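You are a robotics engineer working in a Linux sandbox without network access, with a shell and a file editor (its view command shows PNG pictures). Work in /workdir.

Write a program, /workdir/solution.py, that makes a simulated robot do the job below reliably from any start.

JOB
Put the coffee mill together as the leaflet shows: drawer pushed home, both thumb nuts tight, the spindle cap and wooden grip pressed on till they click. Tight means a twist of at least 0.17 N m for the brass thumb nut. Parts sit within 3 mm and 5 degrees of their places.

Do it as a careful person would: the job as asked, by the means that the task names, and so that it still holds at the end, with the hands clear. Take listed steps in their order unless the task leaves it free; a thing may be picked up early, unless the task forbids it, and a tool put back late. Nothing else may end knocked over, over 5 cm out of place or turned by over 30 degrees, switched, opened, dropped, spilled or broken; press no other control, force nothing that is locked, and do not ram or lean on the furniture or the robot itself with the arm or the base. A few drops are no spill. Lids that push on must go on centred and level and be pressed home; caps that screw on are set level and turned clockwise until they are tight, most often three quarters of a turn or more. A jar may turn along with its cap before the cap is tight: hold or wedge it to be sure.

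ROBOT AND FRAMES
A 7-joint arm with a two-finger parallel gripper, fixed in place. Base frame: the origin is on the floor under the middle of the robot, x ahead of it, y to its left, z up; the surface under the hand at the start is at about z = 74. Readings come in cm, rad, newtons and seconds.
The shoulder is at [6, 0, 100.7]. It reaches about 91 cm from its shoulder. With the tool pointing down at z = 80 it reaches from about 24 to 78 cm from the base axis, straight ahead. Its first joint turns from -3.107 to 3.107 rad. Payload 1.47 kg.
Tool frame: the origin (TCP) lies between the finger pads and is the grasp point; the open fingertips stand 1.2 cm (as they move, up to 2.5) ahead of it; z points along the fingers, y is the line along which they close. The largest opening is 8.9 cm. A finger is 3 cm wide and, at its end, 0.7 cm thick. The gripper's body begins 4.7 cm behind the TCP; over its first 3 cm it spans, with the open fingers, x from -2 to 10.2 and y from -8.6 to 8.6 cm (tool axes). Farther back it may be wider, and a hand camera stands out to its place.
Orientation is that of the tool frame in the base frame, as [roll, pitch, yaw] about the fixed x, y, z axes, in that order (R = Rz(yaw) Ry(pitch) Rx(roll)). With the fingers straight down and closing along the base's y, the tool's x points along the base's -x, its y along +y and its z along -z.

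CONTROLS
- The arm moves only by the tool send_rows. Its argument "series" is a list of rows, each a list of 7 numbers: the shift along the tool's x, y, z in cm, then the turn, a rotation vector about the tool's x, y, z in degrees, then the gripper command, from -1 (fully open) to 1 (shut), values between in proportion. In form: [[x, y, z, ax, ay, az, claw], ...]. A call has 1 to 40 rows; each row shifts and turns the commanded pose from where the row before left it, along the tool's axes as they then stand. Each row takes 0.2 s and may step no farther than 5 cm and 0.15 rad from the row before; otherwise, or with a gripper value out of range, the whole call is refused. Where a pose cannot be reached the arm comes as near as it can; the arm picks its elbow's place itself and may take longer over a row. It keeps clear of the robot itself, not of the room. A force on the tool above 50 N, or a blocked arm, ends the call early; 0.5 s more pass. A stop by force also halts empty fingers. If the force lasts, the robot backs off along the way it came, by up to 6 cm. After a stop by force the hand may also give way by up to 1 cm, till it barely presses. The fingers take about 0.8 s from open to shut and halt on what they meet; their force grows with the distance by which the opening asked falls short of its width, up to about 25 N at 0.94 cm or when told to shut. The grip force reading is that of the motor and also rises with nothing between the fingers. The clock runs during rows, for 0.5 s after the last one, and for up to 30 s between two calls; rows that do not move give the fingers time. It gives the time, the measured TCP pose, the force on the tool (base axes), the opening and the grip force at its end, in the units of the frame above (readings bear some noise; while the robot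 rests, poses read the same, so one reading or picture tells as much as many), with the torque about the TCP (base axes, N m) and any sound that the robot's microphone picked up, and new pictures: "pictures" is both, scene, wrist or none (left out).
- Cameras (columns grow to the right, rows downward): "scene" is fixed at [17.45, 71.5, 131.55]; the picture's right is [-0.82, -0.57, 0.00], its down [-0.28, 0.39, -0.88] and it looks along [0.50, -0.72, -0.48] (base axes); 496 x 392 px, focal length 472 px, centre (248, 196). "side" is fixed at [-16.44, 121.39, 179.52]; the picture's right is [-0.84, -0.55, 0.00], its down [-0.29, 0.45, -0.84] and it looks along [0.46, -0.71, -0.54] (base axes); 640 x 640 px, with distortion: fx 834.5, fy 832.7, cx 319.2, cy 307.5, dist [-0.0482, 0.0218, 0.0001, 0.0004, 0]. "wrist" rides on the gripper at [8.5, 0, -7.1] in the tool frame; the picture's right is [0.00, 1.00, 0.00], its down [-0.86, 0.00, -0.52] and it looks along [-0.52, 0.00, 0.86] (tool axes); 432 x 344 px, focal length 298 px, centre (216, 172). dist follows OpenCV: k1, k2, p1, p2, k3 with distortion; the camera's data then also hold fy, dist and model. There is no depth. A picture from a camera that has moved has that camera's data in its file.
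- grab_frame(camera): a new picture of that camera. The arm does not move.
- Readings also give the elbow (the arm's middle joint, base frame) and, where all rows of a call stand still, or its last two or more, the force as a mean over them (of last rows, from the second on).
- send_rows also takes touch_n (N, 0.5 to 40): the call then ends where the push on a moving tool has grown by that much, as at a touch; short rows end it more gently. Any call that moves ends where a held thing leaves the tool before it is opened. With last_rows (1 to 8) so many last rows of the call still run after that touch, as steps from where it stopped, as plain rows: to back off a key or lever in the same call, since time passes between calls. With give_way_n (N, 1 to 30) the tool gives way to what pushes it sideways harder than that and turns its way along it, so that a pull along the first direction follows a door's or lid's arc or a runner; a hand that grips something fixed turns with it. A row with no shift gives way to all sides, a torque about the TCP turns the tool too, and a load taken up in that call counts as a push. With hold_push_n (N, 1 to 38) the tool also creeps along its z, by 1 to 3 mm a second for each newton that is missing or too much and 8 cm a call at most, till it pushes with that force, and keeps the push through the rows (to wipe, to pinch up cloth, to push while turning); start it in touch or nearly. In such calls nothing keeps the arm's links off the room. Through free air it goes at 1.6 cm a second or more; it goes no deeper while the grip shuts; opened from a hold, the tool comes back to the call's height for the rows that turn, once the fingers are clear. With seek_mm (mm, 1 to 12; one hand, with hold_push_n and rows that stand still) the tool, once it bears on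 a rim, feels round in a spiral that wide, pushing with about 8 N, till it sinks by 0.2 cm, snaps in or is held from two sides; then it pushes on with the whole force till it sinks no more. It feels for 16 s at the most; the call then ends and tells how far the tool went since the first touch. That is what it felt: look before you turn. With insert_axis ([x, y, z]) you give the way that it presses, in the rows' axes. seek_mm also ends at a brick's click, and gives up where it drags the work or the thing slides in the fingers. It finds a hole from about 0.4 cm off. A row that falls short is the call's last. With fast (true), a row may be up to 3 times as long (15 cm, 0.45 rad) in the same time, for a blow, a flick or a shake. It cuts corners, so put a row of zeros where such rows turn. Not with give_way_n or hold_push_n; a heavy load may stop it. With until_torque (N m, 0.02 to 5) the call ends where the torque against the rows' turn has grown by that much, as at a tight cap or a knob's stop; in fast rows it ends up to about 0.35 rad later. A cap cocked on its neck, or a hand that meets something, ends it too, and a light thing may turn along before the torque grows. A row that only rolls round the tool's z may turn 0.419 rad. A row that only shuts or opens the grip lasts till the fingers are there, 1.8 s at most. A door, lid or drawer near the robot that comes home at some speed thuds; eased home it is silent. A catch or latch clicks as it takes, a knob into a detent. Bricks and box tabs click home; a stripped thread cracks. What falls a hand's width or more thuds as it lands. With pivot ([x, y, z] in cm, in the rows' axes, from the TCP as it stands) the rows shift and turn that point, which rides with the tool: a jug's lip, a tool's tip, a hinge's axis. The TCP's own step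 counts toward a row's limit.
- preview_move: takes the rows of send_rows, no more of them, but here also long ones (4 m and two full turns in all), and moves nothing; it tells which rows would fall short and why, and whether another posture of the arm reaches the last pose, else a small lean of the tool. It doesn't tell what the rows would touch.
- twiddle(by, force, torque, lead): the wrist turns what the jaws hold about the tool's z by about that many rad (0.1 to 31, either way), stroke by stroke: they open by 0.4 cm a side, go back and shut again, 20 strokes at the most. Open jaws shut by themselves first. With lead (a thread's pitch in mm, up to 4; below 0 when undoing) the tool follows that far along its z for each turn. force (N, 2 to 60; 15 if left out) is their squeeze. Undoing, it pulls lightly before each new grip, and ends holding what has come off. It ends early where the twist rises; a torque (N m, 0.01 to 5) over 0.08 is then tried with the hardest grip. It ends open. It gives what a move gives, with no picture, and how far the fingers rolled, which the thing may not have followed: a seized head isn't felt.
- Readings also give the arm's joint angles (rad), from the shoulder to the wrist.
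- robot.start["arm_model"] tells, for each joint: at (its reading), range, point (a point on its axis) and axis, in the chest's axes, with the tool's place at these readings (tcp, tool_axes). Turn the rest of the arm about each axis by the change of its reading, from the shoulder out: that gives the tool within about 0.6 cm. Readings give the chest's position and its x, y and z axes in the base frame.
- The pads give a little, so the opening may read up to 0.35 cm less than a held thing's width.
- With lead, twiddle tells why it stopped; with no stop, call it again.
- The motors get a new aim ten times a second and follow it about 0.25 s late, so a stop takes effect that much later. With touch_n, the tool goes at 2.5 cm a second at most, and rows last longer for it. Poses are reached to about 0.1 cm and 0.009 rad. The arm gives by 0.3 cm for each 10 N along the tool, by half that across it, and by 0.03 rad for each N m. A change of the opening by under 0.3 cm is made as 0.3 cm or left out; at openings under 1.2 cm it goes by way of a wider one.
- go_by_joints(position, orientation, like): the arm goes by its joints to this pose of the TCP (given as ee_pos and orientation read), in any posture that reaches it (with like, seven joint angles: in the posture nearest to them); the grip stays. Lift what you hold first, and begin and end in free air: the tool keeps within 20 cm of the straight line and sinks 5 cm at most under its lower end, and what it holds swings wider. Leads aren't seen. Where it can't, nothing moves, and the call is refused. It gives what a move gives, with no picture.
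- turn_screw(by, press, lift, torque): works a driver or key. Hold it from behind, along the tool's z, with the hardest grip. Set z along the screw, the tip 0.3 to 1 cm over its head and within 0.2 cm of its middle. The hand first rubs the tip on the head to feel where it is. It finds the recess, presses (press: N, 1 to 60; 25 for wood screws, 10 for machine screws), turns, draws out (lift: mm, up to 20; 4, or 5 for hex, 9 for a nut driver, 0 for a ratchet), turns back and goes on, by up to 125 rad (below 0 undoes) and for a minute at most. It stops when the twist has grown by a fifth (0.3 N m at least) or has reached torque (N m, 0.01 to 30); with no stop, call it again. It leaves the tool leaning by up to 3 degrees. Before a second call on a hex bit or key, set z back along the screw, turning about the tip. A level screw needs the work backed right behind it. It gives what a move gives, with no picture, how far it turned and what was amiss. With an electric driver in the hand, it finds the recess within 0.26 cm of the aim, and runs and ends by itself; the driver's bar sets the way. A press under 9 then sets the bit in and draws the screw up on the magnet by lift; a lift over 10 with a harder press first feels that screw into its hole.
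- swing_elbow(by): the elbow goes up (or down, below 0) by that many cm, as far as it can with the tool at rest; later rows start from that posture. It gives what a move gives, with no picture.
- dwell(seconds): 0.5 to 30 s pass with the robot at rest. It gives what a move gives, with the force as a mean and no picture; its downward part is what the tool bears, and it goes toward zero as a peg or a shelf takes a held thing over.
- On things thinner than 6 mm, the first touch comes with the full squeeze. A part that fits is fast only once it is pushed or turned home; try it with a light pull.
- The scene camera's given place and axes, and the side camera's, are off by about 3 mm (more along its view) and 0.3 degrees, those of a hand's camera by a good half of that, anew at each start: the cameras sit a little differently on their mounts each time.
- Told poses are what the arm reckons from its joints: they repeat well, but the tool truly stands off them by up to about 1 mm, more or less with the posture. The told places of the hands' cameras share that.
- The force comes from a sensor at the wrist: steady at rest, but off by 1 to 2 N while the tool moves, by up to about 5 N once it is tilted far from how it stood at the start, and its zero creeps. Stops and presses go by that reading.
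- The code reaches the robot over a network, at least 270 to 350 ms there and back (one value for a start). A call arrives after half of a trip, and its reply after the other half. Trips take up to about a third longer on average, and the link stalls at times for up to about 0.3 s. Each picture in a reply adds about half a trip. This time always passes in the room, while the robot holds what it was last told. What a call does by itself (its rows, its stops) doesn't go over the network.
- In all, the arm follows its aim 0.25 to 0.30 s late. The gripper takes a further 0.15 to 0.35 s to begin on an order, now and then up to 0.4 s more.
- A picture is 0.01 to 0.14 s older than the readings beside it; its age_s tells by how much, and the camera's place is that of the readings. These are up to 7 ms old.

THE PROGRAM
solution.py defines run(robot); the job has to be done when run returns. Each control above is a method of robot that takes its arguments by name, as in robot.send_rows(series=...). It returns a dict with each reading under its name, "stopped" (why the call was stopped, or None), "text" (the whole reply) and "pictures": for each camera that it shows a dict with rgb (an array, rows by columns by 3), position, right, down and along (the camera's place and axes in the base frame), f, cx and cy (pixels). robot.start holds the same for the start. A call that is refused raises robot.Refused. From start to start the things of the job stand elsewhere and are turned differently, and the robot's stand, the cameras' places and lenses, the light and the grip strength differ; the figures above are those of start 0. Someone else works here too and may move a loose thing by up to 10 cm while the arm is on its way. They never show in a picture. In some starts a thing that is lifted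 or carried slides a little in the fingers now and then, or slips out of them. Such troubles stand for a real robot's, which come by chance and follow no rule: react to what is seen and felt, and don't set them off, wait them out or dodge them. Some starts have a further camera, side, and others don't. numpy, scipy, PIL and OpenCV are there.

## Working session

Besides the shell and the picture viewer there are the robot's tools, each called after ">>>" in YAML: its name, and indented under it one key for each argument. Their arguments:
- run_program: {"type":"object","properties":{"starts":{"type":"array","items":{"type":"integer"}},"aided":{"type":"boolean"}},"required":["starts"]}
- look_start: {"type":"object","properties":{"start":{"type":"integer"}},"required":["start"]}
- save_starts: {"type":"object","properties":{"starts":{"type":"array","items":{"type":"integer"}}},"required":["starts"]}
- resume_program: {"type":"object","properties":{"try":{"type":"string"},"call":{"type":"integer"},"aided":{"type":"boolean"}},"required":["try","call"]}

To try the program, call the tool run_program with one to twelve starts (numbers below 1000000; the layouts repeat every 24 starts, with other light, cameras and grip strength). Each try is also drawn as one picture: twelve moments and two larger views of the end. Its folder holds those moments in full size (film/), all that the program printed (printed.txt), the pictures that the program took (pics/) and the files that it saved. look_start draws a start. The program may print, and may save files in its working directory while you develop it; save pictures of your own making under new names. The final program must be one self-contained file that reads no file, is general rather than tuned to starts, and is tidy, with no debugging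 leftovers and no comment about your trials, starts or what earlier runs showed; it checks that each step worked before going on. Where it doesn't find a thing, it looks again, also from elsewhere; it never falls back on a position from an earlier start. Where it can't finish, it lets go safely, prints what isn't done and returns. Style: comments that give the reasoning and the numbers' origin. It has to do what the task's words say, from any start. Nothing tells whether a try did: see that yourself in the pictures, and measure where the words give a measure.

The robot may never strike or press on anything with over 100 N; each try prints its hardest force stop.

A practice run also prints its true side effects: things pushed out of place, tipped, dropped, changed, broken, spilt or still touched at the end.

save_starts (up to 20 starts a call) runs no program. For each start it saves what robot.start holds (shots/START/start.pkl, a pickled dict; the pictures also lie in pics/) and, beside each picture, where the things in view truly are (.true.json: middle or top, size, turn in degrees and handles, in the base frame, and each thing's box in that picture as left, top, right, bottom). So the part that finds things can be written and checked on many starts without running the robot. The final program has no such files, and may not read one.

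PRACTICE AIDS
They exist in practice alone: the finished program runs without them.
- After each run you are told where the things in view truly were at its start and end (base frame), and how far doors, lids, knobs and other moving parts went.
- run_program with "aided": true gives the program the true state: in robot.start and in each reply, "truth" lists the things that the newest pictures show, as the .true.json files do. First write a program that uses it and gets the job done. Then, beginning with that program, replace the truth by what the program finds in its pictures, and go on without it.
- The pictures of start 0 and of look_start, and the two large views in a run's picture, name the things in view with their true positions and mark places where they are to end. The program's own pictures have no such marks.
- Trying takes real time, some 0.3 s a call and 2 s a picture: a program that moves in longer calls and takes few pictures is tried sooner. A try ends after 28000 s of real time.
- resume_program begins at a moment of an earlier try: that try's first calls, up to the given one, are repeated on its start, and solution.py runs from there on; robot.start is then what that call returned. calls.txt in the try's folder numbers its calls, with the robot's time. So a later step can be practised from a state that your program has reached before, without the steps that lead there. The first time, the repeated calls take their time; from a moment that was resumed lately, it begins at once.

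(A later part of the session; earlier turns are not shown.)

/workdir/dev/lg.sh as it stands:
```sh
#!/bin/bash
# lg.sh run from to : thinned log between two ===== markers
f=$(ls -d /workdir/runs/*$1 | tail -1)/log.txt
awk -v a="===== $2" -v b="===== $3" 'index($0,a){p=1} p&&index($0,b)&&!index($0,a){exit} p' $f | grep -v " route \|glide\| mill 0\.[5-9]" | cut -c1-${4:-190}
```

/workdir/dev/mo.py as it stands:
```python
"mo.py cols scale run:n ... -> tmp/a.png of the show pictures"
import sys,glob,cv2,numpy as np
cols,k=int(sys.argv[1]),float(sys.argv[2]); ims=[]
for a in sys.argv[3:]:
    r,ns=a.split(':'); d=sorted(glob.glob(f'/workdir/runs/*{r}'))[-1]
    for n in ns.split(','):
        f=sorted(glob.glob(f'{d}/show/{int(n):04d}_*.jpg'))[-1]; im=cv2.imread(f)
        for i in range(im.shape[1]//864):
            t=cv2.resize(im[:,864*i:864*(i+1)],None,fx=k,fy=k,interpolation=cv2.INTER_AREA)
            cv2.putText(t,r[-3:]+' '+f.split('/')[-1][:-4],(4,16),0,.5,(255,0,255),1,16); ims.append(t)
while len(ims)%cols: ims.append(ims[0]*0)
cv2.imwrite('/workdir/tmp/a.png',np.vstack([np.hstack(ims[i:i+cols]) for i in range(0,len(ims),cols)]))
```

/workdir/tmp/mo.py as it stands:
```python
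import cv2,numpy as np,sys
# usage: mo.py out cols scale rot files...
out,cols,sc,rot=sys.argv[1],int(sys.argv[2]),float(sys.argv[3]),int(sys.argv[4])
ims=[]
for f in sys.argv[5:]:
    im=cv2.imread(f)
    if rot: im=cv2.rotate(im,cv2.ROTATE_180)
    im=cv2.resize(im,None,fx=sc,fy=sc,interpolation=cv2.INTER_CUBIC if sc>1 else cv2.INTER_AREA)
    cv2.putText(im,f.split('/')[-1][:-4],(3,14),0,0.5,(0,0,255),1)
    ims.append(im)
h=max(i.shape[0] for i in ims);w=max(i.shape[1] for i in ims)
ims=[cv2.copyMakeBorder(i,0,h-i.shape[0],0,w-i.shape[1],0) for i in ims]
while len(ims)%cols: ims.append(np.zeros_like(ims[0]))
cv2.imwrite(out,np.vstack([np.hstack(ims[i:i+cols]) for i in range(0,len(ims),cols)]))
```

>>> run_program:
  starts: [192,193,194,195,198,201,202,203,205,206,213,214]
  aided: true

```text
start 192: the program ran to its end; ended at 1809 s after 976 calls; force stops 0; side effects: none; picture: runs/039_start192/film.png
truly, at the start (base frame, cm): coffee mill middle [70.3, -8.8, 81.9], turned -91.0 degrees; ring burr middle [75.4, 10.9, 76.1], turned 180.0 degrees; mill spindle middle [74.5, 5.5, 81.4], turned -90.0 degrees; coil spring middle [70.1, 3.9, 75.8], turned 165.0 degrees; spring collar middle [68.0, 9.5, 75.8], turned -90.0 degrees; bean hopper middle [80.6, 31.7, 76.5], turned -128.0 degrees; brass pillar middle [69.6, 33.1, 76.3], turned 31.0 degrees; hopper lid middle [80.1, -31.2, 75.9], turned -90.0 degrees; brass pillar middle [68.5, 24.8, 77.1], turned -10.0 degrees; hopper lid middle [69.4, -27.5, 75.9], turned 105.0 degrees; iron bridge middle [56.0, 16.0, 76.0], turned -90.0 degrees; bearing bush middle [58.4, 31.2, 74.7], turned 79.0 degrees; setting wheel middle [61.5, 8.0, 75.8], turned -90.0 degrees; fibre washer middle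 [57.0, -29.0, 75.7], turned -90.0 degrees; crank handle middle [63.5, -31.0, 76.4], turned -90.0 degrees; mill drawer middle [73.2, -55.0, 76.9], turned 104.0 degrees
truly, at the end (base frame, cm): coffee mill middle [55.8, -11.0, 81.9], turned -90.0 degrees; ring burr middle [56.0, -11.0, 83.1], turned -148.0 degrees; mill spindle middle [56.0, -11.0, 86.7], turned -89.0 degrees; coil spring middle [55.9, -10.9, 85.4], turned 101.0 degrees; spring collar middle [56.0, -10.9, 86.8], turned -92.0 degrees; bean hopper middle [56.0, -11.0, 85.5], turned -112.0 degrees; brass pillar middle [56.0, -17.8, 85.3], turned -118.0 degrees; hopper lid middle [52.7, -11.0, 88.4], turned 90.0 degrees; brass pillar middle [56.0, -4.2, 85.3], turned -66.0 degrees; hopper lid middle [59.4, -11.0, 88.4], turned -90.0 degrees; iron bridge middle [56.0, -10.9, 88.1], turned 90.0 degrees; bearing bush middle [56.0, -10.9, 88.5], turned -17.0 degrees; setting wheel middle [56.0, -10.9, 89.7], turned -114.0 degrees; fibre washer middle [56.0, -10.9, 90.3], turned -79.0 degrees; crank handle middle [56.0, -15.0, 92.0], turned -89.0 degrees; mill drawer middle [53.7, -10.9, 77.6], turned -90.0 degrees
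The mill is put together.

start 193: the program ran to its end; ended at 2012 s after 1069 calls; force stops 0; side effects: none; picture: runs/039_start193/film.png
truly, at the start (base frame, cm): coffee mill middle [67.5, -3.1, 81.9], turned 87.0 degrees; ring burr middle [71.9, 21.6, 76.1], turned 139.0 degrees; mill spindle middle [69.5, 15.5, 81.4], turned -90.0 degrees; coil spring middle [70.6, 9.8, 75.0], turned 24.0 degrees; spring collar middle [63.0, 19.5, 75.8], turned -90.0 degrees; bean hopper middle [71.5, 41.1, 76.6], turned -82.0 degrees; brass pillar middle [70.0, 28.4, 77.1], turned 61.0 degrees; hopper lid middle [75.1, -21.2, 75.9], turned -90.0 degrees; brass pillar middle [62.5, 8.8, 76.3], turned -126.0 degrees; hopper lid middle [67.3, -21.2, 75.9], turned -90.0 degrees; iron bridge middle [51.0, 26.0, 76.0], turned -90.0 degrees; bearing bush middle [59.8, 44.0, 74.7], turned 110.0 degrees; setting wheel middle [56.5, 18.0, 75.8], turned -90.0 degrees; fibre washer middle [52.0, -19.0, 75.7], turned -90.0 degrees; crank handle middle [58.5, -21.0, 76.4], turned -90.0 degrees; mill drawer middle [68.7, -42.9, 77.0], turned -2.0 degrees
truly, at the end (base frame, cm): coffee mill middle [55.9, -1.2, 81.9], turned -86.0 degrees; ring burr middle [56.1, -1.2, 83.1], turned 90.0 degrees; mill spindle middle [56.1, -1.2, 86.6], turned -88.0 degrees; coil spring middle [56.0, -1.1, 85.4], turned -23.0 degrees; spring collar middle [56.0, -1.1, 86.8], turned -85.0 degrees; bean hopper middle [56.1, -1.2, 85.5], turned -100.0 degrees; brass pillar middle [55.7, 5.6, 85.3], turned 77.0 degrees; hopper lid middle [52.7, -1.5, 88.4], turned 94.0 degrees; brass pillar middle [56.6, -7.9, 85.3], turned 126.0 degrees; hopper lid middle [59.3, -0.9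, 88.4], turned -87.0 degrees; iron bridge middle [56.0, -1.3, 88.1], turned 94.0 degrees; bearing bush middle [56.1, -1.2, 88.5], turned 80.0 degrees; setting wheel middle [56.1, -1.2, 89.7], turned -100.0 degrees; fibre washer middle [56.1, -1.2, 90.3], turned -55.0 degrees; crank handle middle [56.2, -5.3, 91.9], turned -88.0 degrees; mill drawer middle [53.8, -1.5, 77.6], turned -86.0 degrees
The mill is put together.

start 194: the program ran to its end; ended at 1858 s after 991 calls; force stops 0; side effects: none; picture: runs/039_start194/film.png
truly, at the start (base frame, cm): coffee mill middle [70.5, -8.4, 81.9], turned -90.0 degrees; ring burr middle [77.0, 19.3, 76.1], turned -95.0 degrees; mill spindle middle [74.5, 10.5, 81.4], turned -90.0 degrees; coil spring middle [67.7, 23.1, 75.8], turned 31.0 degrees; spring collar middle [68.0, 14.5, 75.8], turned -90.0 degrees; bean hopper middle [82.0, 31.4, 76.9], turned -6.0 degrees; brass pillar middle [69.9, 41.5, 76.3], turned -94.0 degrees; hopper lid middle [80.1, -26.2, 75.9], turned -90.0 degrees; brass pillar middle [66.9, 8.9, 77.1], turned 108.0 degrees; hopper lid middle [72.3, -26.2, 75.9], turned -90.0 degrees; iron bridge middle [56.0, 21.0, 76.0], turned -90.0 degrees; bearing bush middle [59.8, 32.2, 75.5], turned 39.0 degrees; setting wheel middle [61.5, 13.0, 75.8], turned -90.0 degrees; fibre washer middle [57.0, -24.0, 75.7], turned -90.0 degrees; crank handle middle [63.5, -26.0, 76.4], turned -90.0 degrees; mill drawer middle [69.8, -43.3, 77.2], turned 98.0 degrees
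truly, at the end (base frame, cm): coffee mill middle [55.9, -6.1, 81.9], turned -90.0 degrees; ring burr middle [56.2, -6.0, 83.1], turned 128.0 degrees; mill spindle middle [56.2, -6.1, 86.6], turned -90.0 degrees; coil spring middle [56.2, -6.0, 85.4], turned -27.0 degrees; spring collar middle [56.2, -6.1, 86.8], turned -64.0 degrees; bean hopper middle [56.2, -5.9, 85.5], turned -6.0 degrees; brass pillar middle [56.2, -12.8, 85.3], turned -125.0 degrees; hopper lid middle [52.9, -5.8, 88.4], turned 90.0 degrees; brass pillar middle [56.2, 0.8, 85.3], turned 128.0 degrees; hopper lid middle [59.5, -5.9, 88.4], turned -91.0 degrees; iron bridge middle [56.2, -6.0, 88.1], turned 90.0 degrees; bearing bush middle [56.2, -6.0, 88.5], turned 10.0 degrees; setting wheel middle [56.2, -6.0, 89.7], turned -102.0 degrees; fibre washer middle [56.1, -6.0, 90.3], turned -69.0 degrees; crank handle middle [56.2, -10.2, 91.9], turned -90.0 degrees; mill drawer middle [53.8, -6.0, 77.6], turned -90.0 degrees
The mill is put together.

start 195: the program ran to its end; ended at 2027 s after 1064 calls; force stops 0; side effects: none; picture: runs/039_start195/film.png
truly, at the start (base frame, cm): coffee mill middle [68.3, -5.2, 81.9], turned 90.0 degrees; ring burr middle [61.7, 40.9, 75.3], turned 7.0 degrees; mill spindle middle [69.5, 10.5, 81.4], turned -90.0 degrees; coil spring middle [65.7, 33.5, 75.8], turned 147.0 degrees; spring collar middle [63.0, 14.5, 75.8], turned -90.0 degrees; bean hopper middle [76.3, 31.8, 76.9], turned 92.0 degrees; brass pillar middle [70.8, 16.9, 77.1], turned 96.0 degrees; hopper lid middle [75.1, -26.2, 75.9], turned -90.0 degrees; brass pillar middle [77.1, 16.9, 77.1], turned 162.0 degrees; hopper lid middle [65.0, -22.0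, 75.9], turned -93.0 degrees; iron bridge middle [51.0, 21.0, 76.0], turned -90.0 degrees; bearing bush middle [55.2, 39.8, 74.7], turned -72.0 degrees; setting wheel middle [56.5, 13.0, 75.8], turned -90.0 degrees; fibre washer middle [52.0, -24.0, 75.7], turned -90.0 degrees; crank handle middle [58.5, -26.0, 76.4], turned -90.0 degrees; mill drawer middle [58.1, -48.5, 77.0], turned -82.0 degrees
truly, at the end (base frame, cm): coffee mill middle [55.7, -6.2, 81.9], turned -89.0 degrees; ring burr middle [56.0, -6.2, 83.1], turned -60.0 degrees; mill spindle middle [55.9, -6.2, 86.6], turned -149.0 degrees; coil spring middle [56.0, -6.2, 85.4], turned -3.0 degrees; spring collar middle [55.9, -6.1, 86.8], turned -143.0 degrees; bean hopper middle [56.0, -6.1, 85.5], turned 59.0 degrees; brass pillar middle [55.7, 0.6, 85.3], turned 57.0 degrees; hopper lid middle [52.5, -6.2, 88.4], turned 91.0 degrees; brass pillar middle [56.1, -13.0, 85.3], turned -122.0 degrees; hopper lid middle [59.2, -6.1, 88.4], turned -89.0 degrees; iron bridge middle [55.8, -6.1, 88.1], turned 91.0 degrees; bearing bush middle [55.9, -6.1, 88.5], turned -167.0 degrees; setting wheel middle [55.9, -6.1, 89.7], turned -121.0 degrees; fibre washer middle [55.9, -6.1, 90.3], turned -82.0 degrees; crank handle middle [56.0, -10.3, 91.9], turned -89.0 degrees; mill drawer middle [53.5, -6.3, 77.6], turned -89.0 degrees
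The mill is put together.

start 198: the program ran to its end; ended at 1830 s after 988 calls; force stops 0; side effects: none; picture: runs/039_start198/film.png
truly, at the start (base frame, cm): coffee mill middle [64.6, -16.3, 81.9], turned -31.0 degrees; ring burr middle [75.0, 6.5, 76.1], turned -90.0 degrees; mill spindle middle [69.5, 0.5, 81.4], turned -90.0 degrees; coil spring middle [68.3, 8.8, 75.8], turned 2.0 degrees; spring collar middle [63.0, 4.5, 75.8], turned -90.0 degrees; bean hopper middle [81.5, 19.1, 76.5], turned -85.0 degrees; brass pillar middle [66.6, 29.7, 76.3], turned 27.0 degrees; hopper lid middle [75.1, -36.2, 75.9], turned -90.0 degrees; brass pillar middle [62.9, 30.8, 76.3], turned -173.0 degrees; hopper lid middle [67.3, -36.2, 75.9], turned -90.0 degrees; iron bridge middle [51.0, 11.0, 76.0], turned -90.0 degrees; bearing bush middle [57.6, 8.0, 75.5], turned -104.0 degrees; setting wheel middle [56.5, 3.0, 75.8], turned -90.0 degrees; fibre washer middle [52.0, -34.0, 75.7], turned -90.0 degrees; crank handle middle [58.5, -36.0, 76.4], turned -90.0 degrees; mill drawer middle [68.2, -59.9, 77.0], turned 130.0 degrees
truly, at the end (base frame, cm): coffee mill middle [55.7, -16.2, 81.9], turned -88.0 degrees; ring burr middle [55.9, -16.2, 83.1], turned -118.0 degrees; mill spindle middle [56.0, -16.2, 86.7], turned -88.0 degrees; coil spring middle [56.1, -16.3, 85.4], turned 27.0 degrees; spring collar middle [56.0, -16.3, 86.8], turned -100.0 degrees; bean hopper middle [56.0, -16.2, 85.5], turned 151.0 degrees; brass pillar middle [55.8, -9.4, 85.3], turned 4.0 degrees; hopper lid middle [52.7, -16.4, 88.4], turned 91.0 degrees; brass pillar middle [56.1, -23.1, 85.3], turned 136.0 degrees; hopper lid middle [59.3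, -16.1, 88.4], turned -89.0 degrees; iron bridge middle [56.0, -16.2, 88.1], turned 91.0 degrees; bearing bush middle [56.0, -16.1, 88.5], turned -116.0 degrees; setting wheel middle [56.0, -16.1, 89.7], turned -111.0 degrees; fibre washer middle [56.0, -16.1, 90.3], turned -64.0 degrees; crank handle middle [56.1, -20.3, 91.9], turned -88.0 degrees; mill drawer middle [53.6, -16.4, 77.6], turned -88.0 degrees
The mill is put together.

start 201: the program ran to its end; ended at 1970 s after 1085 calls; force stops 0; side effects: none; picture: runs/039_start201/film.png
truly, at the start (base frame, cm): coffee mill middle [63.6, -12.5, 81.9], turned 170.0 degrees; ring burr middle [75.7, 2.7, 76.1], turned 25.0 degrees; mill spindle middle [69.5, 5.5, 81.4], turned -90.0 degrees; coil spring middle [63.1, 33.3, 75.0], turned 159.0 degrees; spring collar middle [63.0, 9.5, 75.8], turned -90.0 degrees; bean hopper middle [72.3, 31.0, 76.6], turned 102.0 degrees; brass pillar middle [61.0, 28.4, 77.1], turned -2.0 degrees; hopper lid middle [74.9, -32.4, 75.9], turned -90.0 degrees; brass pillar middle [67.4, 14.2, 77.1], turned -49.0 degrees; hopper lid middle [67.1, -32.4, 75.9], turned -90.0 degrees; iron bridge middle [51.0, 16.0, 76.0], turned -90.0 degrees; bearing bush middle [58.8, 13.3, 75.5], turned -19.0 degrees; setting wheel middle [56.5, 8.0, 75.8], turned -90.0 degrees; fibre washer middle [51.8, -30.2, 75.7], turned -90.0 degrees; crank handle middle [58.3, -32.2, 76.4], turned -90.0 degrees; mill drawer middle [70.3, -46.4, 77.2], turned -90.0 degrees
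truly, at the end (base frame, cm): coffee mill middle [55.6, -11.8, 81.9], turned -95.0 degrees; ring burr middle [55.9, -11.9, 83.1], turned -37.0 degrees; mill spindle middle [55.8, -11.8, 86.7], turned -94.0 degrees; spring collar middle [55.9, -11.8, 86.8], turned -109.0 degrees; bean hopper middle [55.8, -12.0, 85.5], turned -155.0 degrees; brass pillar middle [55.3, -18.6, 85.3], turned -65.0 degrees; hopper lid middle [52.5, -11.7, 88.4], turned 85.0 degrees; brass pillar middle [56.5, -5.1, 85.3], turned -100.0 degrees; hopper lid middle [59.1, -12.4, 88.4], turned -96.0 degrees; iron bridge middle [55.8, -11.8, 88.1], turned 85.0 degrees; bearing bush middle [55.8, -11.8, 88.5], turned -17.0 degrees; setting wheel middle [55.8, -11.8, 89.7], turned -105.0 degrees; fibre washer middle [55.9, -11.8, 90.3], turned -87.0 degrees; crank handle middle [55.6, -15.9, 91.9], turned -94.0 degrees; mill drawer middle [53.5, -11.6, 77.6], turned -95.0 degrees; brass thumb nut middle [56.4, -5.1, 89.2], turned 109.0 degrees
Trying again: the hopper slipped out of the fingers
Trying again: the grip is no longer where it was seen
The mill is put together.

start 202: the program ran to its end; ended at 1717 s after 932 calls; force stops 0; side effects: none; picture: runs/039_start202/film.png
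truly, at the start (base frame, cm): coffee mill middle [67.5, -6.0, 81.9], turned -90.0 degrees; ring burr middle [75.2, 9.0, 76.1], turned -9.0 degrees; mill spindle middle [69.5, 10.5, 81.4], turned -90.0 degrees; spring collar middle [63.0, 14.5, 75.8], turned -90.0 degrees; bean hopper middle [80.5, 21.0, 76.6], turned -149.0 degrees; brass pillar middle [74.1, 38.9, 76.3], turned 139.0 degrees; hopper lid middle [74.7, -26.4, 75.9], turned -89.0 degrees; brass pillar middle [69.5, 16.6, 77.1], turned -133.0 degrees; hopper lid middle [65.6, -22.6, 75.9], turned -118.0 degrees; iron bridge middle [51.0, 21.0, 76.0], turned -90.0 degrees; bearing bush middle [57.0, 20.0, 75.5], turned -90.0 degrees; setting wheel middle [56.5, 13.0, 75.8], turned -90.0 degrees; fibre washer middle [51.5, -24.6, 75.7], turned -89.0 degrees; crank handle middle [58.1, -26.5, 76.4], turned -89.0 degrees; mill drawer middle [69.3, -49.3, 77.0], turned 42.0 degrees; brass thumb nut middle [53.8, 39.7, 74.7], turned 66.0 degrees
truly, at the end (base frame, cm): coffee mill middle [55.8, -6.3, 81.9], turned -91.0 degrees; ring burr middle [55.9, -6.4, 83.1], turned -75.0 degrees; mill spindle middle [56.0, -6.3, 86.7], turned -89.0 degrees; spring collar middle [55.9, -6.3, 86.8], turned -85.0 degrees; bean hopper middle [55.8, -6.4, 85.5], turned 94.0 degrees; brass pillar middle [55.8, -13.1, 85.3], turned 108.0 degrees; hopper lid middle [52.7, -6.2, 88.4], turned 89.0 degrees; brass pillar middle [56.1, 0.5, 85.3], turned -122.0 degrees; hopper lid middle [59.3, -6.4, 88.4], turned -91.0 degrees; iron bridge middle [56.0, -6.4, 88.1], turned 89.0 degrees; bearing bush middle [56.0, -6.3, 88.5], turned -104.0 degrees; setting wheel middle [56.0, -6.3, 89.7], turned -103.0 degrees; fibre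 washer middle [56.0, -6.3, 90.3], turned -85.0 degrees; crank handle middle [56.1, -10.5, 91.9], turned -89.0 degrees; mill drawer middle [53.6, -6.3, 77.6], turned -91.0 degrees; brass thumb nut middle [55.8, -13.1, 89.2], turned 21.0 degrees
The mill is put together.

start 203: the program ran to its end; ended at 2472 s after 1206 calls; force stops 0; side effects: none; picture: runs/039_start203/film.png
truly, at the start (base frame, cm): coffee mill middle [72.9, -3.9, 81.9], turned 5.0 degrees; ring burr middle [75.7, 9.2, 76.1], turned 96.0 degrees; mill spindle middle [69.5, 10.5, 81.4], turned -90.0 degrees; coil spring middle [62.8, 38.7, 75.0], turned -161.0 degrees; spring collar middle [63.0, 14.5, 75.8], turned -90.0 degrees; bean hopper middle [78.3, 27.8, 76.9], turned 89.0 degrees; brass pillar middle [76.3, 16.9, 77.1], turned 161.0 degrees; hopper lid middle [75.1, -26.2, 75.9], turned -90.0 degrees; brass pillar middle [71.5, 15.5, 77.1], turned 82.0 degrees; hopper lid middle [65.6, -26.0, 75.9], turned -74.0 degrees; iron bridge middle [51.0, 21.0, 76.0], turned -90.0 degrees; bearing bush middle [47.2, 32.2, 75.0], turned -68.0 degrees; setting wheel middle [56.5, 13.0, 75.8], turned -90.0 degrees; fibre washer middle [52.0, -24.0, 75.7], turned -90.0 degrees; crank handle middle [58.5, -26.0, 76.4], turned -90.0 degrees; mill drawer middle [63.2, -38.7, 77.2], turned -89.0 degrees
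truly, at the end (base frame, cm): coffee mill middle [55.9, -6.3, 81.9], turned -84.0 degrees; ring burr middle [75.7, 9.2, 76.1], turned 96.0 degrees; mill spindle middle [69.5, 10.5, 81.4], turned -90.0 degrees; coil spring middle [62.8, 38.7, 75.0], turned -161.0 degrees; spring collar middle [63.0, 14.5, 75.8], turned -90.0 degrees; bean hopper middle [78.3, 27.8, 76.9], turned 89.0 degrees; brass pillar middle [76.3, 16.9, 77.1], turned 161.0 degrees; hopper lid middle [75.1, -26.2, 75.9], turned -90.0 degrees; brass pillar middle [71.5, 15.5, 77.1], turned 82.0 degrees; hopper lid middle [65.6, -26.0, 75.9], turned -74.0 degrees; iron bridge middle [51.0, 21.0, 76.0], turned -90.0 degrees; bearing bush middle [47.2, 32.2, 75.0], turned -68.0 degrees; setting wheel middle [56.5, 13.0, 75.8], turned -90.0 degrees; fibre washer middle [52.0, -24.0, 75.7], turned -90.0 degrees; crank handle middle [58.5, -26.0, 76.4], turned -90.0 degrees; mill drawer middle [53.7, -6.5, 77.6], turned -84.0 degrees
Trying again: the drawer is not to be seen in its place
No close look for the drawer: the camera can't get near enough
Trying again: the drawer is nowhere to be seen
No close look for the drawer: go_by_joints was refused: it found no way there; nothing moved
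No close look for the drawer: the camera can't get near enough
Trying again: the drawer is nowhere to be seen
No close look for the drawer: go_by_joints was refused: it found no way there; nothing moved
No close look for the drawer: the camera can't get near enough
Trying again: the drawer is nowhere to be seen
No close look for the drawer: the camera can't get near enough
Trying again: the drawer is nowhere to be seen
Trying again: the drawer is nowhere to be seen
No close look for the drawer: go_by_joints was refused: it found no way there; nothing moved
No close look for the drawer: the camera can't get near enough
Trying again: the drawer is nowhere to be seen
Trying again: the drawer is nowhere to be seen
No close look for the drawer: go_by_joints was refused: it found no way there; nothing moved
Trying again: the drawer is nowhere to be seen
Trying again: the drawer is nowhere to be seen
No close look for the drawer: the camera can't get near enough
Trying again: the drawer is nowhere to be seen
No close look for the drawer: the camera can't get near enough
Trying again: the drawer is nowhere to be seen
Stopped: the drawer did not get into its place.  Not done: drawer, burr, spindle, spring, collar, pillar, pillar, hopper, bridge, bush, nut, nut, lid, lid, wheel, washer, crank, cap, grip

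start 205: the program ran to its end; ended at 1830 s after 986 calls; force stops 0; side effects: none; picture: runs/039_start205/film.png
truly, at the start (base frame, cm): coffee mill middle [68.6, -6.4, 81.9], turned -93.0 degrees; ring burr middle [73.3, 16.7, 76.1], turned 145.0 degrees; mill spindle middle [69.5, 10.5, 81.4], turned -90.0 degrees; coil spring middle [61.9, 26.2, 75.8], turned 46.0 degrees; spring collar middle [63.0, 14.5, 75.8], turned -90.0 degrees; bean hopper middle [72.3, 27.8, 76.9], turned -90.0 degrees; brass pillar middle [70.6, 38.7, 76.3], turned 28.0 degrees; hopper lid middle [75.1, -26.2, 75.9], turned -90.0 degrees; brass pillar middle [73.3, 6.6, 76.3], turned 100.0 degrees; hopper lid middle [67.3, -26.2, 75.9], turned -90.0 degrees; iron bridge middle [51.0, 21.0, 76.0], turned -90.0 degrees; bearing bush middle [57.0, 20.0, 75.5], turned -90.0 degrees; setting wheel middle [56.5, 13.0, 75.8], turned -90.0 degrees; fibre washer middle [52.0, -24.0, 75.7], turned -90.0 degrees; crank handle middle [58.5, -26.0, 76.4], turned -90.0 degrees; mill drawer middle [70.7, -39.4, 77.2], turned 85.0 degrees
truly, at the end (base frame, cm): coffee mill middle [55.6, -6.0, 81.9], turned -91.0 degrees; ring burr middle [55.8, -6.1, 83.1], turned 104.0 degrees; mill spindle middle [55.8, -6.1, 86.7], turned -90.0 degrees; coil spring middle [55.7, -6.1, 85.4], turned 75.0 degrees; spring collar middle [55.8, -6.1, 86.8], turned -90.0 degrees; bean hopper middle [55.7, -6.2, 85.5], turned -137.0 degrees; brass pillar middle [55.7, -12.9, 85.3], turned -6.0 degrees; hopper lid middle [52.4, -6.3, 88.4], turned 89.0 degrees; brass pillar middle [56.0, 0.7, 85.3], turned 130.0 degrees; hopper lid middle [59.0, -6.3, 88.4], turned -91.0 degrees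; iron bridge middle [55.7, -6.1, 88.1], turned 89.0 degrees; bearing bush middle [55.8, -6.1, 88.5], turned -123.0 degrees; setting wheel middle [55.8, -6.1, 89.7], turned -106.0 degrees; fibre washer middle [55.8, -6.1, 90.3], turned -44.0 degrees; crank handle middle [55.8, -10.3, 91.9], turned -90.0 degrees; mill drawer middle [53.5, -6.1, 77.6], turned -91.0 degrees
The mill is put together.

start 206: the program ran to its end; ended at 1063 s after 513 calls; force stops 0; side effects: none; picture: runs/039_start206/film.png
truly, at the start (base frame, cm): coffee mill middle [63.3, -15.1, 81.9], turned 176.0 degrees; ring burr middle [73.1, 9.0, 76.1], turned 149.0 degrees; mill spindle middle [69.5, 0.5, 81.4], turned -90.0 degrees; coil spring middle [82.0, 6.7, 75.0], turned -165.0 degrees; spring collar middle [63.0, 4.5, 75.8], turned -90.0 degrees; bean hopper middle [77.0, 25.1, 76.7], turned -151.0 degrees; brass pillar middle [65.7, 11.3, 77.1], turned -56.0 degrees; hopper lid middle [75.1, -36.2, 75.9], turned -90.0 degrees; brass pillar middle [73.1, 2.1, 77.1], turned 25.0 degrees; hopper lid middle [67.3, -36.2, 75.9], turned -90.0 degrees; iron bridge middle [51.0, 11.0, 76.0], turned -90.0 degrees; bearing bush middle [52.5, 30.0, 74.7], turned 175.0 degrees; setting wheel middle [56.5, 3.0, 75.8], turned -90.0 degrees; fibre washer middle [52.0, -34.0, 75.7], turned -90.0 degrees; crank handle middle [58.8, -33.8, 76.4], turned -104.0 degrees; mill drawer middle [68.3, -58.3, 77.0], turned 13.0 degrees
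truly, at the end (base frame, cm): coffee mill middle [55.5, -16.0, 81.9], turned -98.0 degrees; ring burr middle [55.8, -16.0, 83.1], turned -171.0 degrees; mill spindle middle [73.3, -28.5, 74.9], turned -91.0 degrees; coil spring middle [82.0, 6.7, 75.0], turned -165.0 degrees; spring collar middle [63.0, 4.5, 75.8], turned -90.0 degrees; bean hopper middle [77.0, 25.1, 76.7], turned -151.0 degrees; brass pillar middle [65.7, 11.3, 77.1], turned -56.0 degrees; hopper lid middle [75.1, -36.2, 75.9], turned -90.0 degrees; brass pillar middle [73.7, -3.1, 75.4], turned 4.0 degrees; hopper lid middle [67.3, -36.2, 75.9], turned -90.0 degrees; iron bridge middle [51.0, 11.0, 76.0], turned -90.0 degrees; bearing bush middle [52.5, 30.0, 74.7], turned 175.0 degrees; setting wheel middle [56.5, 3.0, 75.8], turned -90.0 degrees; fibre washer middle [52.0, -34.0, 75.7], turned -90.0 degrees; crank handle middle [58.8, -33.8, 76.4], turned -104.0 degrees; mill drawer middle [53.4, -15.8, 77.6], turned -98.0 degrees
Trying again: the drawer slipped out of the fingers
Trying again: the burr slipped out of the fingers
Trying again: the spindle slipped out of the fingers
Trying again: the fingers can't get at the spindle
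Trying again: the fingers can't get at the spindle
Trying again: the fingers can't get at the spindle
Trying again: the fingers can't get at the spindle
Trying again: the fingers can't get at the spindle
Trying again: the fingers can't get at the spindle
Trying again: the fingers can't get at the spindle
Trying again: the fingers can't get at the spindle
Trying again: the fingers can't get at the spindle
Trying again: the fingers can't get at the spindle
Trying again: the fingers can't get at the spindle
Stopped: the spindle did not get into its place.  Not done: spindle, spring, collar, pillar, pillar, hopper, bridge, bush, nut, nut, lid, lid, wheel, washer, crank, cap, grip

start 213: the program ran to its end; ended at 3239 s after 1889 calls; force stops 0; side effects: none; picture: runs/039_start213/film.png
truly, at the start (base frame, cm): coffee mill middle [68.2, -4.2, 81.9], turned -88.0 degrees; ring burr middle [67.6, 43.5, 75.3], turned 142.0 degrees; mill spindle middle [69.5, 10.5, 81.4], turned -90.0 degrees; coil spring middle [69.2, 17.6, 75.8], turned -163.0 degrees; spring collar middle [63.0, 14.5, 75.8], turned -90.0 degrees; bean hopper middle [81.0, 32.4, 76.5], turned -87.0 degrees; brass pillar middle [77.0, 19.4, 77.1], turned -103.0 degrees; hopper lid middle [75.1, -26.2, 75.9], turned -90.0 degrees; brass pillar middle [74.2, 8.6, 77.1], turned 91.0 degrees; hopper lid middle [67.3, -26.2, 75.9], turned -90.0 degrees; iron bridge middle [51.0, 21.0, 76.0], turned -90.0 degrees; bearing bush middle [56.0, 31.6, 75.5], turned -93.0 degrees; setting wheel middle [56.5, 13.0, 75.8], turned -90.0 degrees; fibre washer middle [52.0, -24.0, 75.7], turned -90.0 degrees; crank handle middle [58.5, -26.0, 76.4], turned -90.0 degrees; mill drawer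 middle [70.0, -45.2, 77.2], turned -21.0 degrees
truly, at the end (base frame, cm): coffee mill middle [55.6, -6.0, 81.9], turned -89.0 degrees; ring burr middle [55.7, -6.0, 83.1], turned 111.0 degrees; mill spindle middle [55.7, -6.0, 86.7], turned -90.0 degrees; coil spring middle [55.7, -6.0, 85.4], turned -95.0 degrees; spring collar middle [55.7, -6.0, 86.8], turned -97.0 degrees; bean hopper middle [55.8, -6.0, 85.5], turned 162.0 degrees; brass pillar middle [55.9, -12.8, 85.3], turned 107.0 degrees; hopper lid middle [52.5, -6.0, 88.4], turned 91.0 degrees; brass pillar middle [55.6, 0.9, 85.3], turned 59.0 degrees; hopper lid middle [59.1, -5.8, 88.4], turned -89.0 degrees; iron bridge middle [55.8, -6.0, 88.1], turned 91.0 degrees; bearing bush middle [55.7, -6.0, 88.5], turned -133.0 degrees; setting wheel middle [55.7, -6.0, 89.7], turned -120.0 degrees; fibre washer middle [55.7, -6.0, 90.3], turned -67.0 degrees; crank handle middle [55.7, -10.2, 91.9], turned -90.0 degrees; mill drawer middle [53.4, -6.1, 77.6], turned -89.0 degrees
Trying again: the hopper slipped out of the fingers
Trying again: the fingers closed to 0.0 cm on the crank, not to 1.1
Trying again: the grip slipped out of the fingers
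Trying again: the grip is nowhere to be seen
Trying again: the grip is nowhere to be seen
Trying again: the grip is nowhere to be seen
Trying again: the grip is nowhere to be seen
Trying again: the grip is nowhere to be seen
Trying again: the grip is nowhere to be seen
Trying again: the grip is nowhere to be seen
Trying again: the grip is nowhere to be seen
Trying again: the grip is nowhere to be seen
Trying again: the grip is nowhere to be seen
Trying again: the grip is nowhere to be seen
Stopped: the grip did not get into its place.  Not done: grip

start 214: the program ran to its end; ended at 1872 s after 1026 calls; force stops 0; side effects: none; picture: runs/039_start214/film.png
truly, at the start (base frame, cm): coffee mill middle [67.7, -6.2, 81.9], turned -92.0 degrees; ring burr middle [75.9, 10.8, 76.1], turned 129.0 degrees; mill spindle middle [69.5, 10.5, 81.4], turned -90.0 degrees; coil spring middle [65.5, 41.3, 75.0], turned -163.0 degrees; spring collar middle [63.0, 14.5, 75.8], turned -90.0 degrees; bean hopper middle [77.2, 29.1, 76.9], turned -135.0 degrees; brass pillar middle [66.0, 29.5, 77.1], turned 125.0 degrees; hopper lid middle [75.1, -26.2, 75.9], turned -90.0 degrees; brass pillar middle [68.5, 17.0, 77.1], turned -147.0 degrees; hopper lid middle [66.2, -27.3, 75.9], turned -129.0 degrees; iron bridge middle [51.0, 21.0, 76.0], turned -90.0 degrees; bearing bush middle [47.6, 35.4, 74.8], turned 98.0 degrees; setting wheel middle [56.5, 13.0, 75.8], turned -90.0 degrees; fibre washer middle [52.0, -24.0, 75.7], turned -90.0 degrees; crank handle middle [58.5, -26.0, 76.4], turned -90.0 degrees; mill drawer middle [61.9, -49.4, 77.0], turned -124.0 degrees
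truly, at the end (base frame, cm): coffee mill middle [55.7, -5.9, 81.9], turned -91.0 degrees; ring burr middle [55.9, -5.9, 83.1], turned 50.0 degrees; mill spindle middle [55.9, -5.9, 86.7], turned -154.0 degrees; coil spring middle [56.1, -6.0, 85.4], turned 15.0 degrees; spring collar middle [56.0, -6.0, 86.8], turned -113.0 degrees; bean hopper middle [55.9, -5.8, 85.5], turned -164.0 degrees; brass pillar middle [55.8, -12.7, 85.3], turned 50.0 degrees; hopper lid middle [52.6, -5.7, 88.4], turned 89.0 degrees; brass pillar middle [56.1, 0.9, 85.3], turned -135.0 degrees; hopper lid middle [59.2, -5.9, 88.4], turned -91.0 degrees; iron bridge middle [55.9, -6.0, 88.1], turned 89.0 degrees; bearing bush middle [55.9, -5.9, 88.5], turned -37.0 degrees; setting wheel middle [55.9, -5.9, 89.7], turned -116.0 degrees; fibre washer middle [55.9, -5.9, 90.3], turned -71.0 degrees; crank handle middle [55.7, -10.1, 91.9], turned -94.0 degrees; mill drawer middle [53.5, -5.9, 77.6], turned -91.0 degrees
Trying again: the nut slipped out of the fingers
Trying again: the grip is no longer where it was seen
The mill is put together.
```

```bash
cd /workdir; bash dev/lg.sh 039_start203 drawer zzz 170 | head -24; bash dev/lg.sh 039_start206 spindle zzz 170 | head -24;  bash dev/lg.sh 039_start213 grip zzz 170 | head -34; ls runs/039_start203/show | sed -n 10,22p
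```

```text
 219.5 #141 ===== drawer cpu 23
 225.3 #145 confirm drawer [0.71] [ 63.12 -38.66  77.16] 0
 225.3 #145       true mill drawer [63.2, -38.7, 77.2] tilt 0 yaw -89.0 mine-true [-0.08  0.04 -0.04] tilt 0.2
 225.3 #145 plan drawer 1.9 (1.1, 0, 0)
 237.0 #148 take drawer 0.71 0.74 True [ 0.   -0.02 -0.01]
 237.0 #148       true mill drawer [63.2, -38.7, 77.2] tilt 0 yaw -89.0 mine-true [-0.08  0.02 -0.05] tilt 0.2
 244.3 #151 grip 0.99 0.99 [ 0.06  0.06 -0.02]
 246.4 #153 gauge drawer 1796 [0.68, 0.39, 0.43, 0.46, 0.6] [-0.02 -0.02 -0.02] [ 0.23 -0.09  0.23] 0.99
 246.4 #153       true mill drawer [63.1, -38.7, 80.2] tilt 0 yaw -89.0 mine-true [-0.03 -0.04 -0.02] tilt 0.6
 254.0 #158 gauge drawer 1790 [0.72, 0.45, 0.34, 0.37, 0.66] [-0.   -0.    0.01] [-0.07  0.08 -0.08] 0.99
 254.0 #158       true mill drawer [41.6, -7.8, 80.3] tilt 3 yaw -84.0 mine-true [-0.01 -0.02  0.04] tilt 1.9
 262.2 #161 drawer -0.08 0 True [ -0.04 -17.02   1.34] [ 0.3  0.3 -1.1]
 279.1 #171 examine drawer [0.64, 0.64] short 4.45 aside 0.14 askew 1.3
 279.1 #171       true mill drawer [49.3, -6.9, 77.6] tilt 0 yaw -84.0 mine-true [-0.11 -0.02  0.01] tilt 1.3
 297.7 #177 pushed [0.08 0.03 0.07] [-6.7 -1.5 -0.4]
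 307.6 #184 examine drawer [0.06, 0.37] short 0.99 aside 0.06 askew 0.7
 307.6 #184       true mill drawer [53.7, -6.5, 77.6] tilt 0 yaw -84.0 mine-true [-1.08 -0.17 -0.03] tilt 0.7
 318.4 #189 examine drawer [0.07, 0.36] short 0.95 aside 0.12 askew 1.5
 318.4 #189       true mill drawer [53.7, -6.5, 77.6] tilt 0 yaw -84.0 mine-true [-1.02 -0.15 -0.26] tilt 1.5
 318.4 #189 TROUBLE the drawer is not to be seen in its place
 336.0 #202 search drawer [49.19 -6.91 77.62]
 336.0 #202 suspects drawer [(0.27, array([ 61., -11.,  95.])), (0.19, array([56., -7., 89.])), (0.19, array([59., -9., 85.])), (0.18, array([59., -5., 93.]))]
 366.4 #210 search drawer [49.19 -6.91 77.62]
 366.4 #210 suspects drawer [(0.46, array([ 22., -27.,  82.])), (0.41, array([77., -6., 79.])), (0.31, array([21.,  2., 77.])), (0.29, array([78., -8., 77.]))]
 662.1 #380 ===== spindle cpu 60
 669.2 #385 confirm spindle [0.72] [69.51  0.6  81.47] 0
 669.2 #385       true mill spindle [69.5, 0.5, 81.4] tilt 0 yaw -90.0 mine-true [0.01 0.1  0.07] tilt 0.2
 669.2 #385 plan spindle 0.0 (0.0, 0, 0)
 677.4 #389 take spindle 0.68 0.7 True [ 0.01 -0.01 -0.01]
 677.4 #389       true mill spindle [69.5, 0.5, 81.4] tilt 0 yaw -90.0 mine-true [0.03 0.09 0.05] tilt 0.2
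 684.7 #392 grip 0.81 0.8 [0.   0.01 0.09]
 686.8 #394 gauge spindle 621 [0.4, 0.12, 0.18, 0.21, 0.31] [-0.04 -0.03  0.03] [-0.28  0.35 -0.03] 0.81
 686.8 #394       true mill spindle [69.5, 0.6, 84.5] tilt 0 yaw -90.0 mine-true [ 0.05  0.04 -0.06] tilt 0.5
 689.3 #395    ! go_by_joints the held thing left the tool; the commanded pose is now the measured one [] open 0.0
 690.4 #396 TROUBLE the spindle slipped out of the fingers
 708.6 #409 search spindle [ 58.21 -14.91  99.11]
 708.6 #409 suspects spindle [(0.23, array([ 55., -23.,  90.])), (0.22, array([ 57., -15.,  91.])), (0.18, array([ 56., -18.,  90.])), (0.18, array([ 57., -13.,  88.]))]
 747.5 #420 search spindle [ 58.21 -14.91  99.11]
 747.5 #420 suspects spindle [(0.57, array([ 73., -28.,  75.])), (0.49, array([69., 22., 81.])), (0.38, array([93., -4., 76.])), (0.34, array([93., 22., 77.]))]
 785.6 #426 confirm spindle [0.6, 0.17, 0.6] [ 73.21 -28.46  74.96] 94
 785.6 #426       true mill spindle [73.3, -28.5, 74.9] tilt 95 yaw -91.0 mine-true [-0.09  0.04  0.06] tilt 94.3
 785.6 #426 plan spindle 24.0 None
 785.6 #426 TROUBLE the fingers can't get at the spindle
 811.1 #434 confirm spindle [0.58, 0.23, 0.58] [ 73.24 -28.43  74.85] 95
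 811.1 #434       true mill spindle [73.3, -28.5, 74.9] tilt 95 yaw -91.0 mine-true [-0.06  0.07 -0.05] tilt 95.1
 811.1 #434 plan spindle 24.0 None
 811.1 #434 TROUBLE the fingers can't get at the spindle
 835.0 #442 confirm spindle [0.54, 0.26, 0.55] [ 73.25 -28.44  74.93] 95
1568.3 #852 ===== grip cpu 93
1576.7 #858 guide crank [0.6] [ 0.2  -0.11 19.08] [ 0.02  4.07 -0.61]
1583.8 #863 confirm grip [0.65, 0.01, 0.69] [ 56.35 -38.81  76.11] 91
1583.8 #863 plan grip 12.5 (1.1, 46, 42)
1591.9 #868 take grip 0.71 0.38 True [ 0.   -0.01 -0.01]
1599.8 #871 grip 2.75 2.76 [ 0.02  0.04 -0.05]
1601.8 #873 gauge grip 282 [0.64, 0.63, 0.64, 0.66, 0.65] [-0.04 -0.   -0.17] [-0.  -2.3  0. ] 2.75
1605.2 #874    ! go_by_joints the held thing left the tool; the commanded pose is now the measured one ['heard: thud, thud'] open 0.0
1606.3 #875 TROUBLE the grip slipped out of the fingers
1624.7 #888 guide crank [0.61] [ 0.21 -0.09 19.08] [ 0.03  4.21 -0.89]
1638.9 #897 search grip [ 58.58 -32.43  90.13]
1638.9 #897 suspects grip [(0.33, array([ 71., -57.,  76.])), (0.27, array([ 71., -17.,  75.])), (0.27, array([ 61., -48.,  75.])), (0.26, array([ 46., -13.,  76.]))]
1649.1 #903 confirm grip [0.04, 0.0, 0.16] [ 68.5  -56.55  74.74] 88
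1704.3 #949 search grip [ 58.58 -32.43  90.13]
1704.3 #949 suspects grip [(0.27, array([86., 12., 75.])), (0.26, array([ 52., -18.,  75.])), (0.25, array([96., 12., 76.])), (0.24, array([86., 12., 75.]))]
1726.2 #958 search grip [ 58.58 -32.43  90.13]
1726.2 #958 suspects grip [(0.3, array([ 56., -13.,  93.])), (0.27, array([56., -4., 91.])), (0.27, array([56.,  5., 76.])), (0.26, array([ 57., -11.,  93.]))]
1745.4 #962 confirm grip [0.05, 0.0, 0.0] [ 56.04 -13.46  93.33] 0
1745.4 #962 TROUBLE the grip is nowhere to be seen
1760.3 #973 guide crank [0.61] [ 0.21 -0.08 19.08] [ 0.03  4.03 -0.89]
1773.0 #982 search grip [ 58.58 -32.43  90.13]
1773.0 #982 suspects grip [(0.34, array([ 63., -14.,  76.])), (0.33, array([ 47., -12.,  76.])), (0.3, array([ 62., -47.,  75.])), (0.26, array([ 71., -17.,  76.]))]
1781.9 #986 confirm grip [0.17, 0.18, 0.03] [ 64.66 -14.49  77.49] 13
1798.4 #995 confirm grip [0.11, 0.0, 0.33] [ 48.53 -12.19  78.33] 81
1849.0 #1039 search grip [ 58.58 -32.43  90.13]
1849.0 #1039 suspects grip [(0.27, array([86., 13., 75.])), (0.26, array([86., 13., 75.])), (0.25, array([65., -4., 75.])), (0.23, array([71.,  6., 75.]))]
1870.1 #1048 search grip [ 58.58 -32.43  90.13]
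1870.1 #1048 suspects grip [(0.26, array([56., -4., 91.])), (0.25, array([57.,  5., 76.])), (0.25, array([56., -4., 91.])), (0.24, array([54., -9., 94.]))]
1870.1 #1048 TROUBLE the grip is nowhere to be seen
1902.1 #1060 guide crank [0.59] [ 0.2  -0.08 19.08] [ 0.04  4.13 -1.15]
1915.8 #1070 search grip [ 58.58 -32.43  90.13]
1915.8 #1070 suspects grip [(0.39, array([ 71., -17.,  75.])), (0.37, array([ 47., -15.,  77.])), (0.24, array([ 62., -14.,  75.])), (0.23, array([ 54., -18.,  75.]))]
1925.7 #1074 confirm grip [0.0, 0.0, 0.14] [ 71.24 -17.89  75.1 ] 104
1940.2 #1083 confirm grip [0.1, 0.24, 0.22] [ 49.12 -14.6   79.23] 0
0070_drag.pkl
0072_drag.jpg
0072_drag.pkl
0074_drag.jpg
0074_drag.pkl
0104_drag.jpg
0104_drag.pkl
0106_drag.jpg
0106_drag.pkl
0108_drag.jpg
0108_drag.pkl
0126_drag.jpg
0126_drag.pkl
```

```bash
cd /workdir; export OMP_NUM_THREADS=1; python dev/mo.py 1 0.8 039_start203:184 039_start206:426; cp tmp/a.png tmp/b.png; ls runs/039_start213/film
```

```text
00_0s.png
01_89s.png
02_150s.png
03_301s.png
04_581s.png
05_795s.png
06_1087s.png
07_1344s.png
08_1841s.png
09_2515s.png
10_2789s.png
11_3239s.png
```

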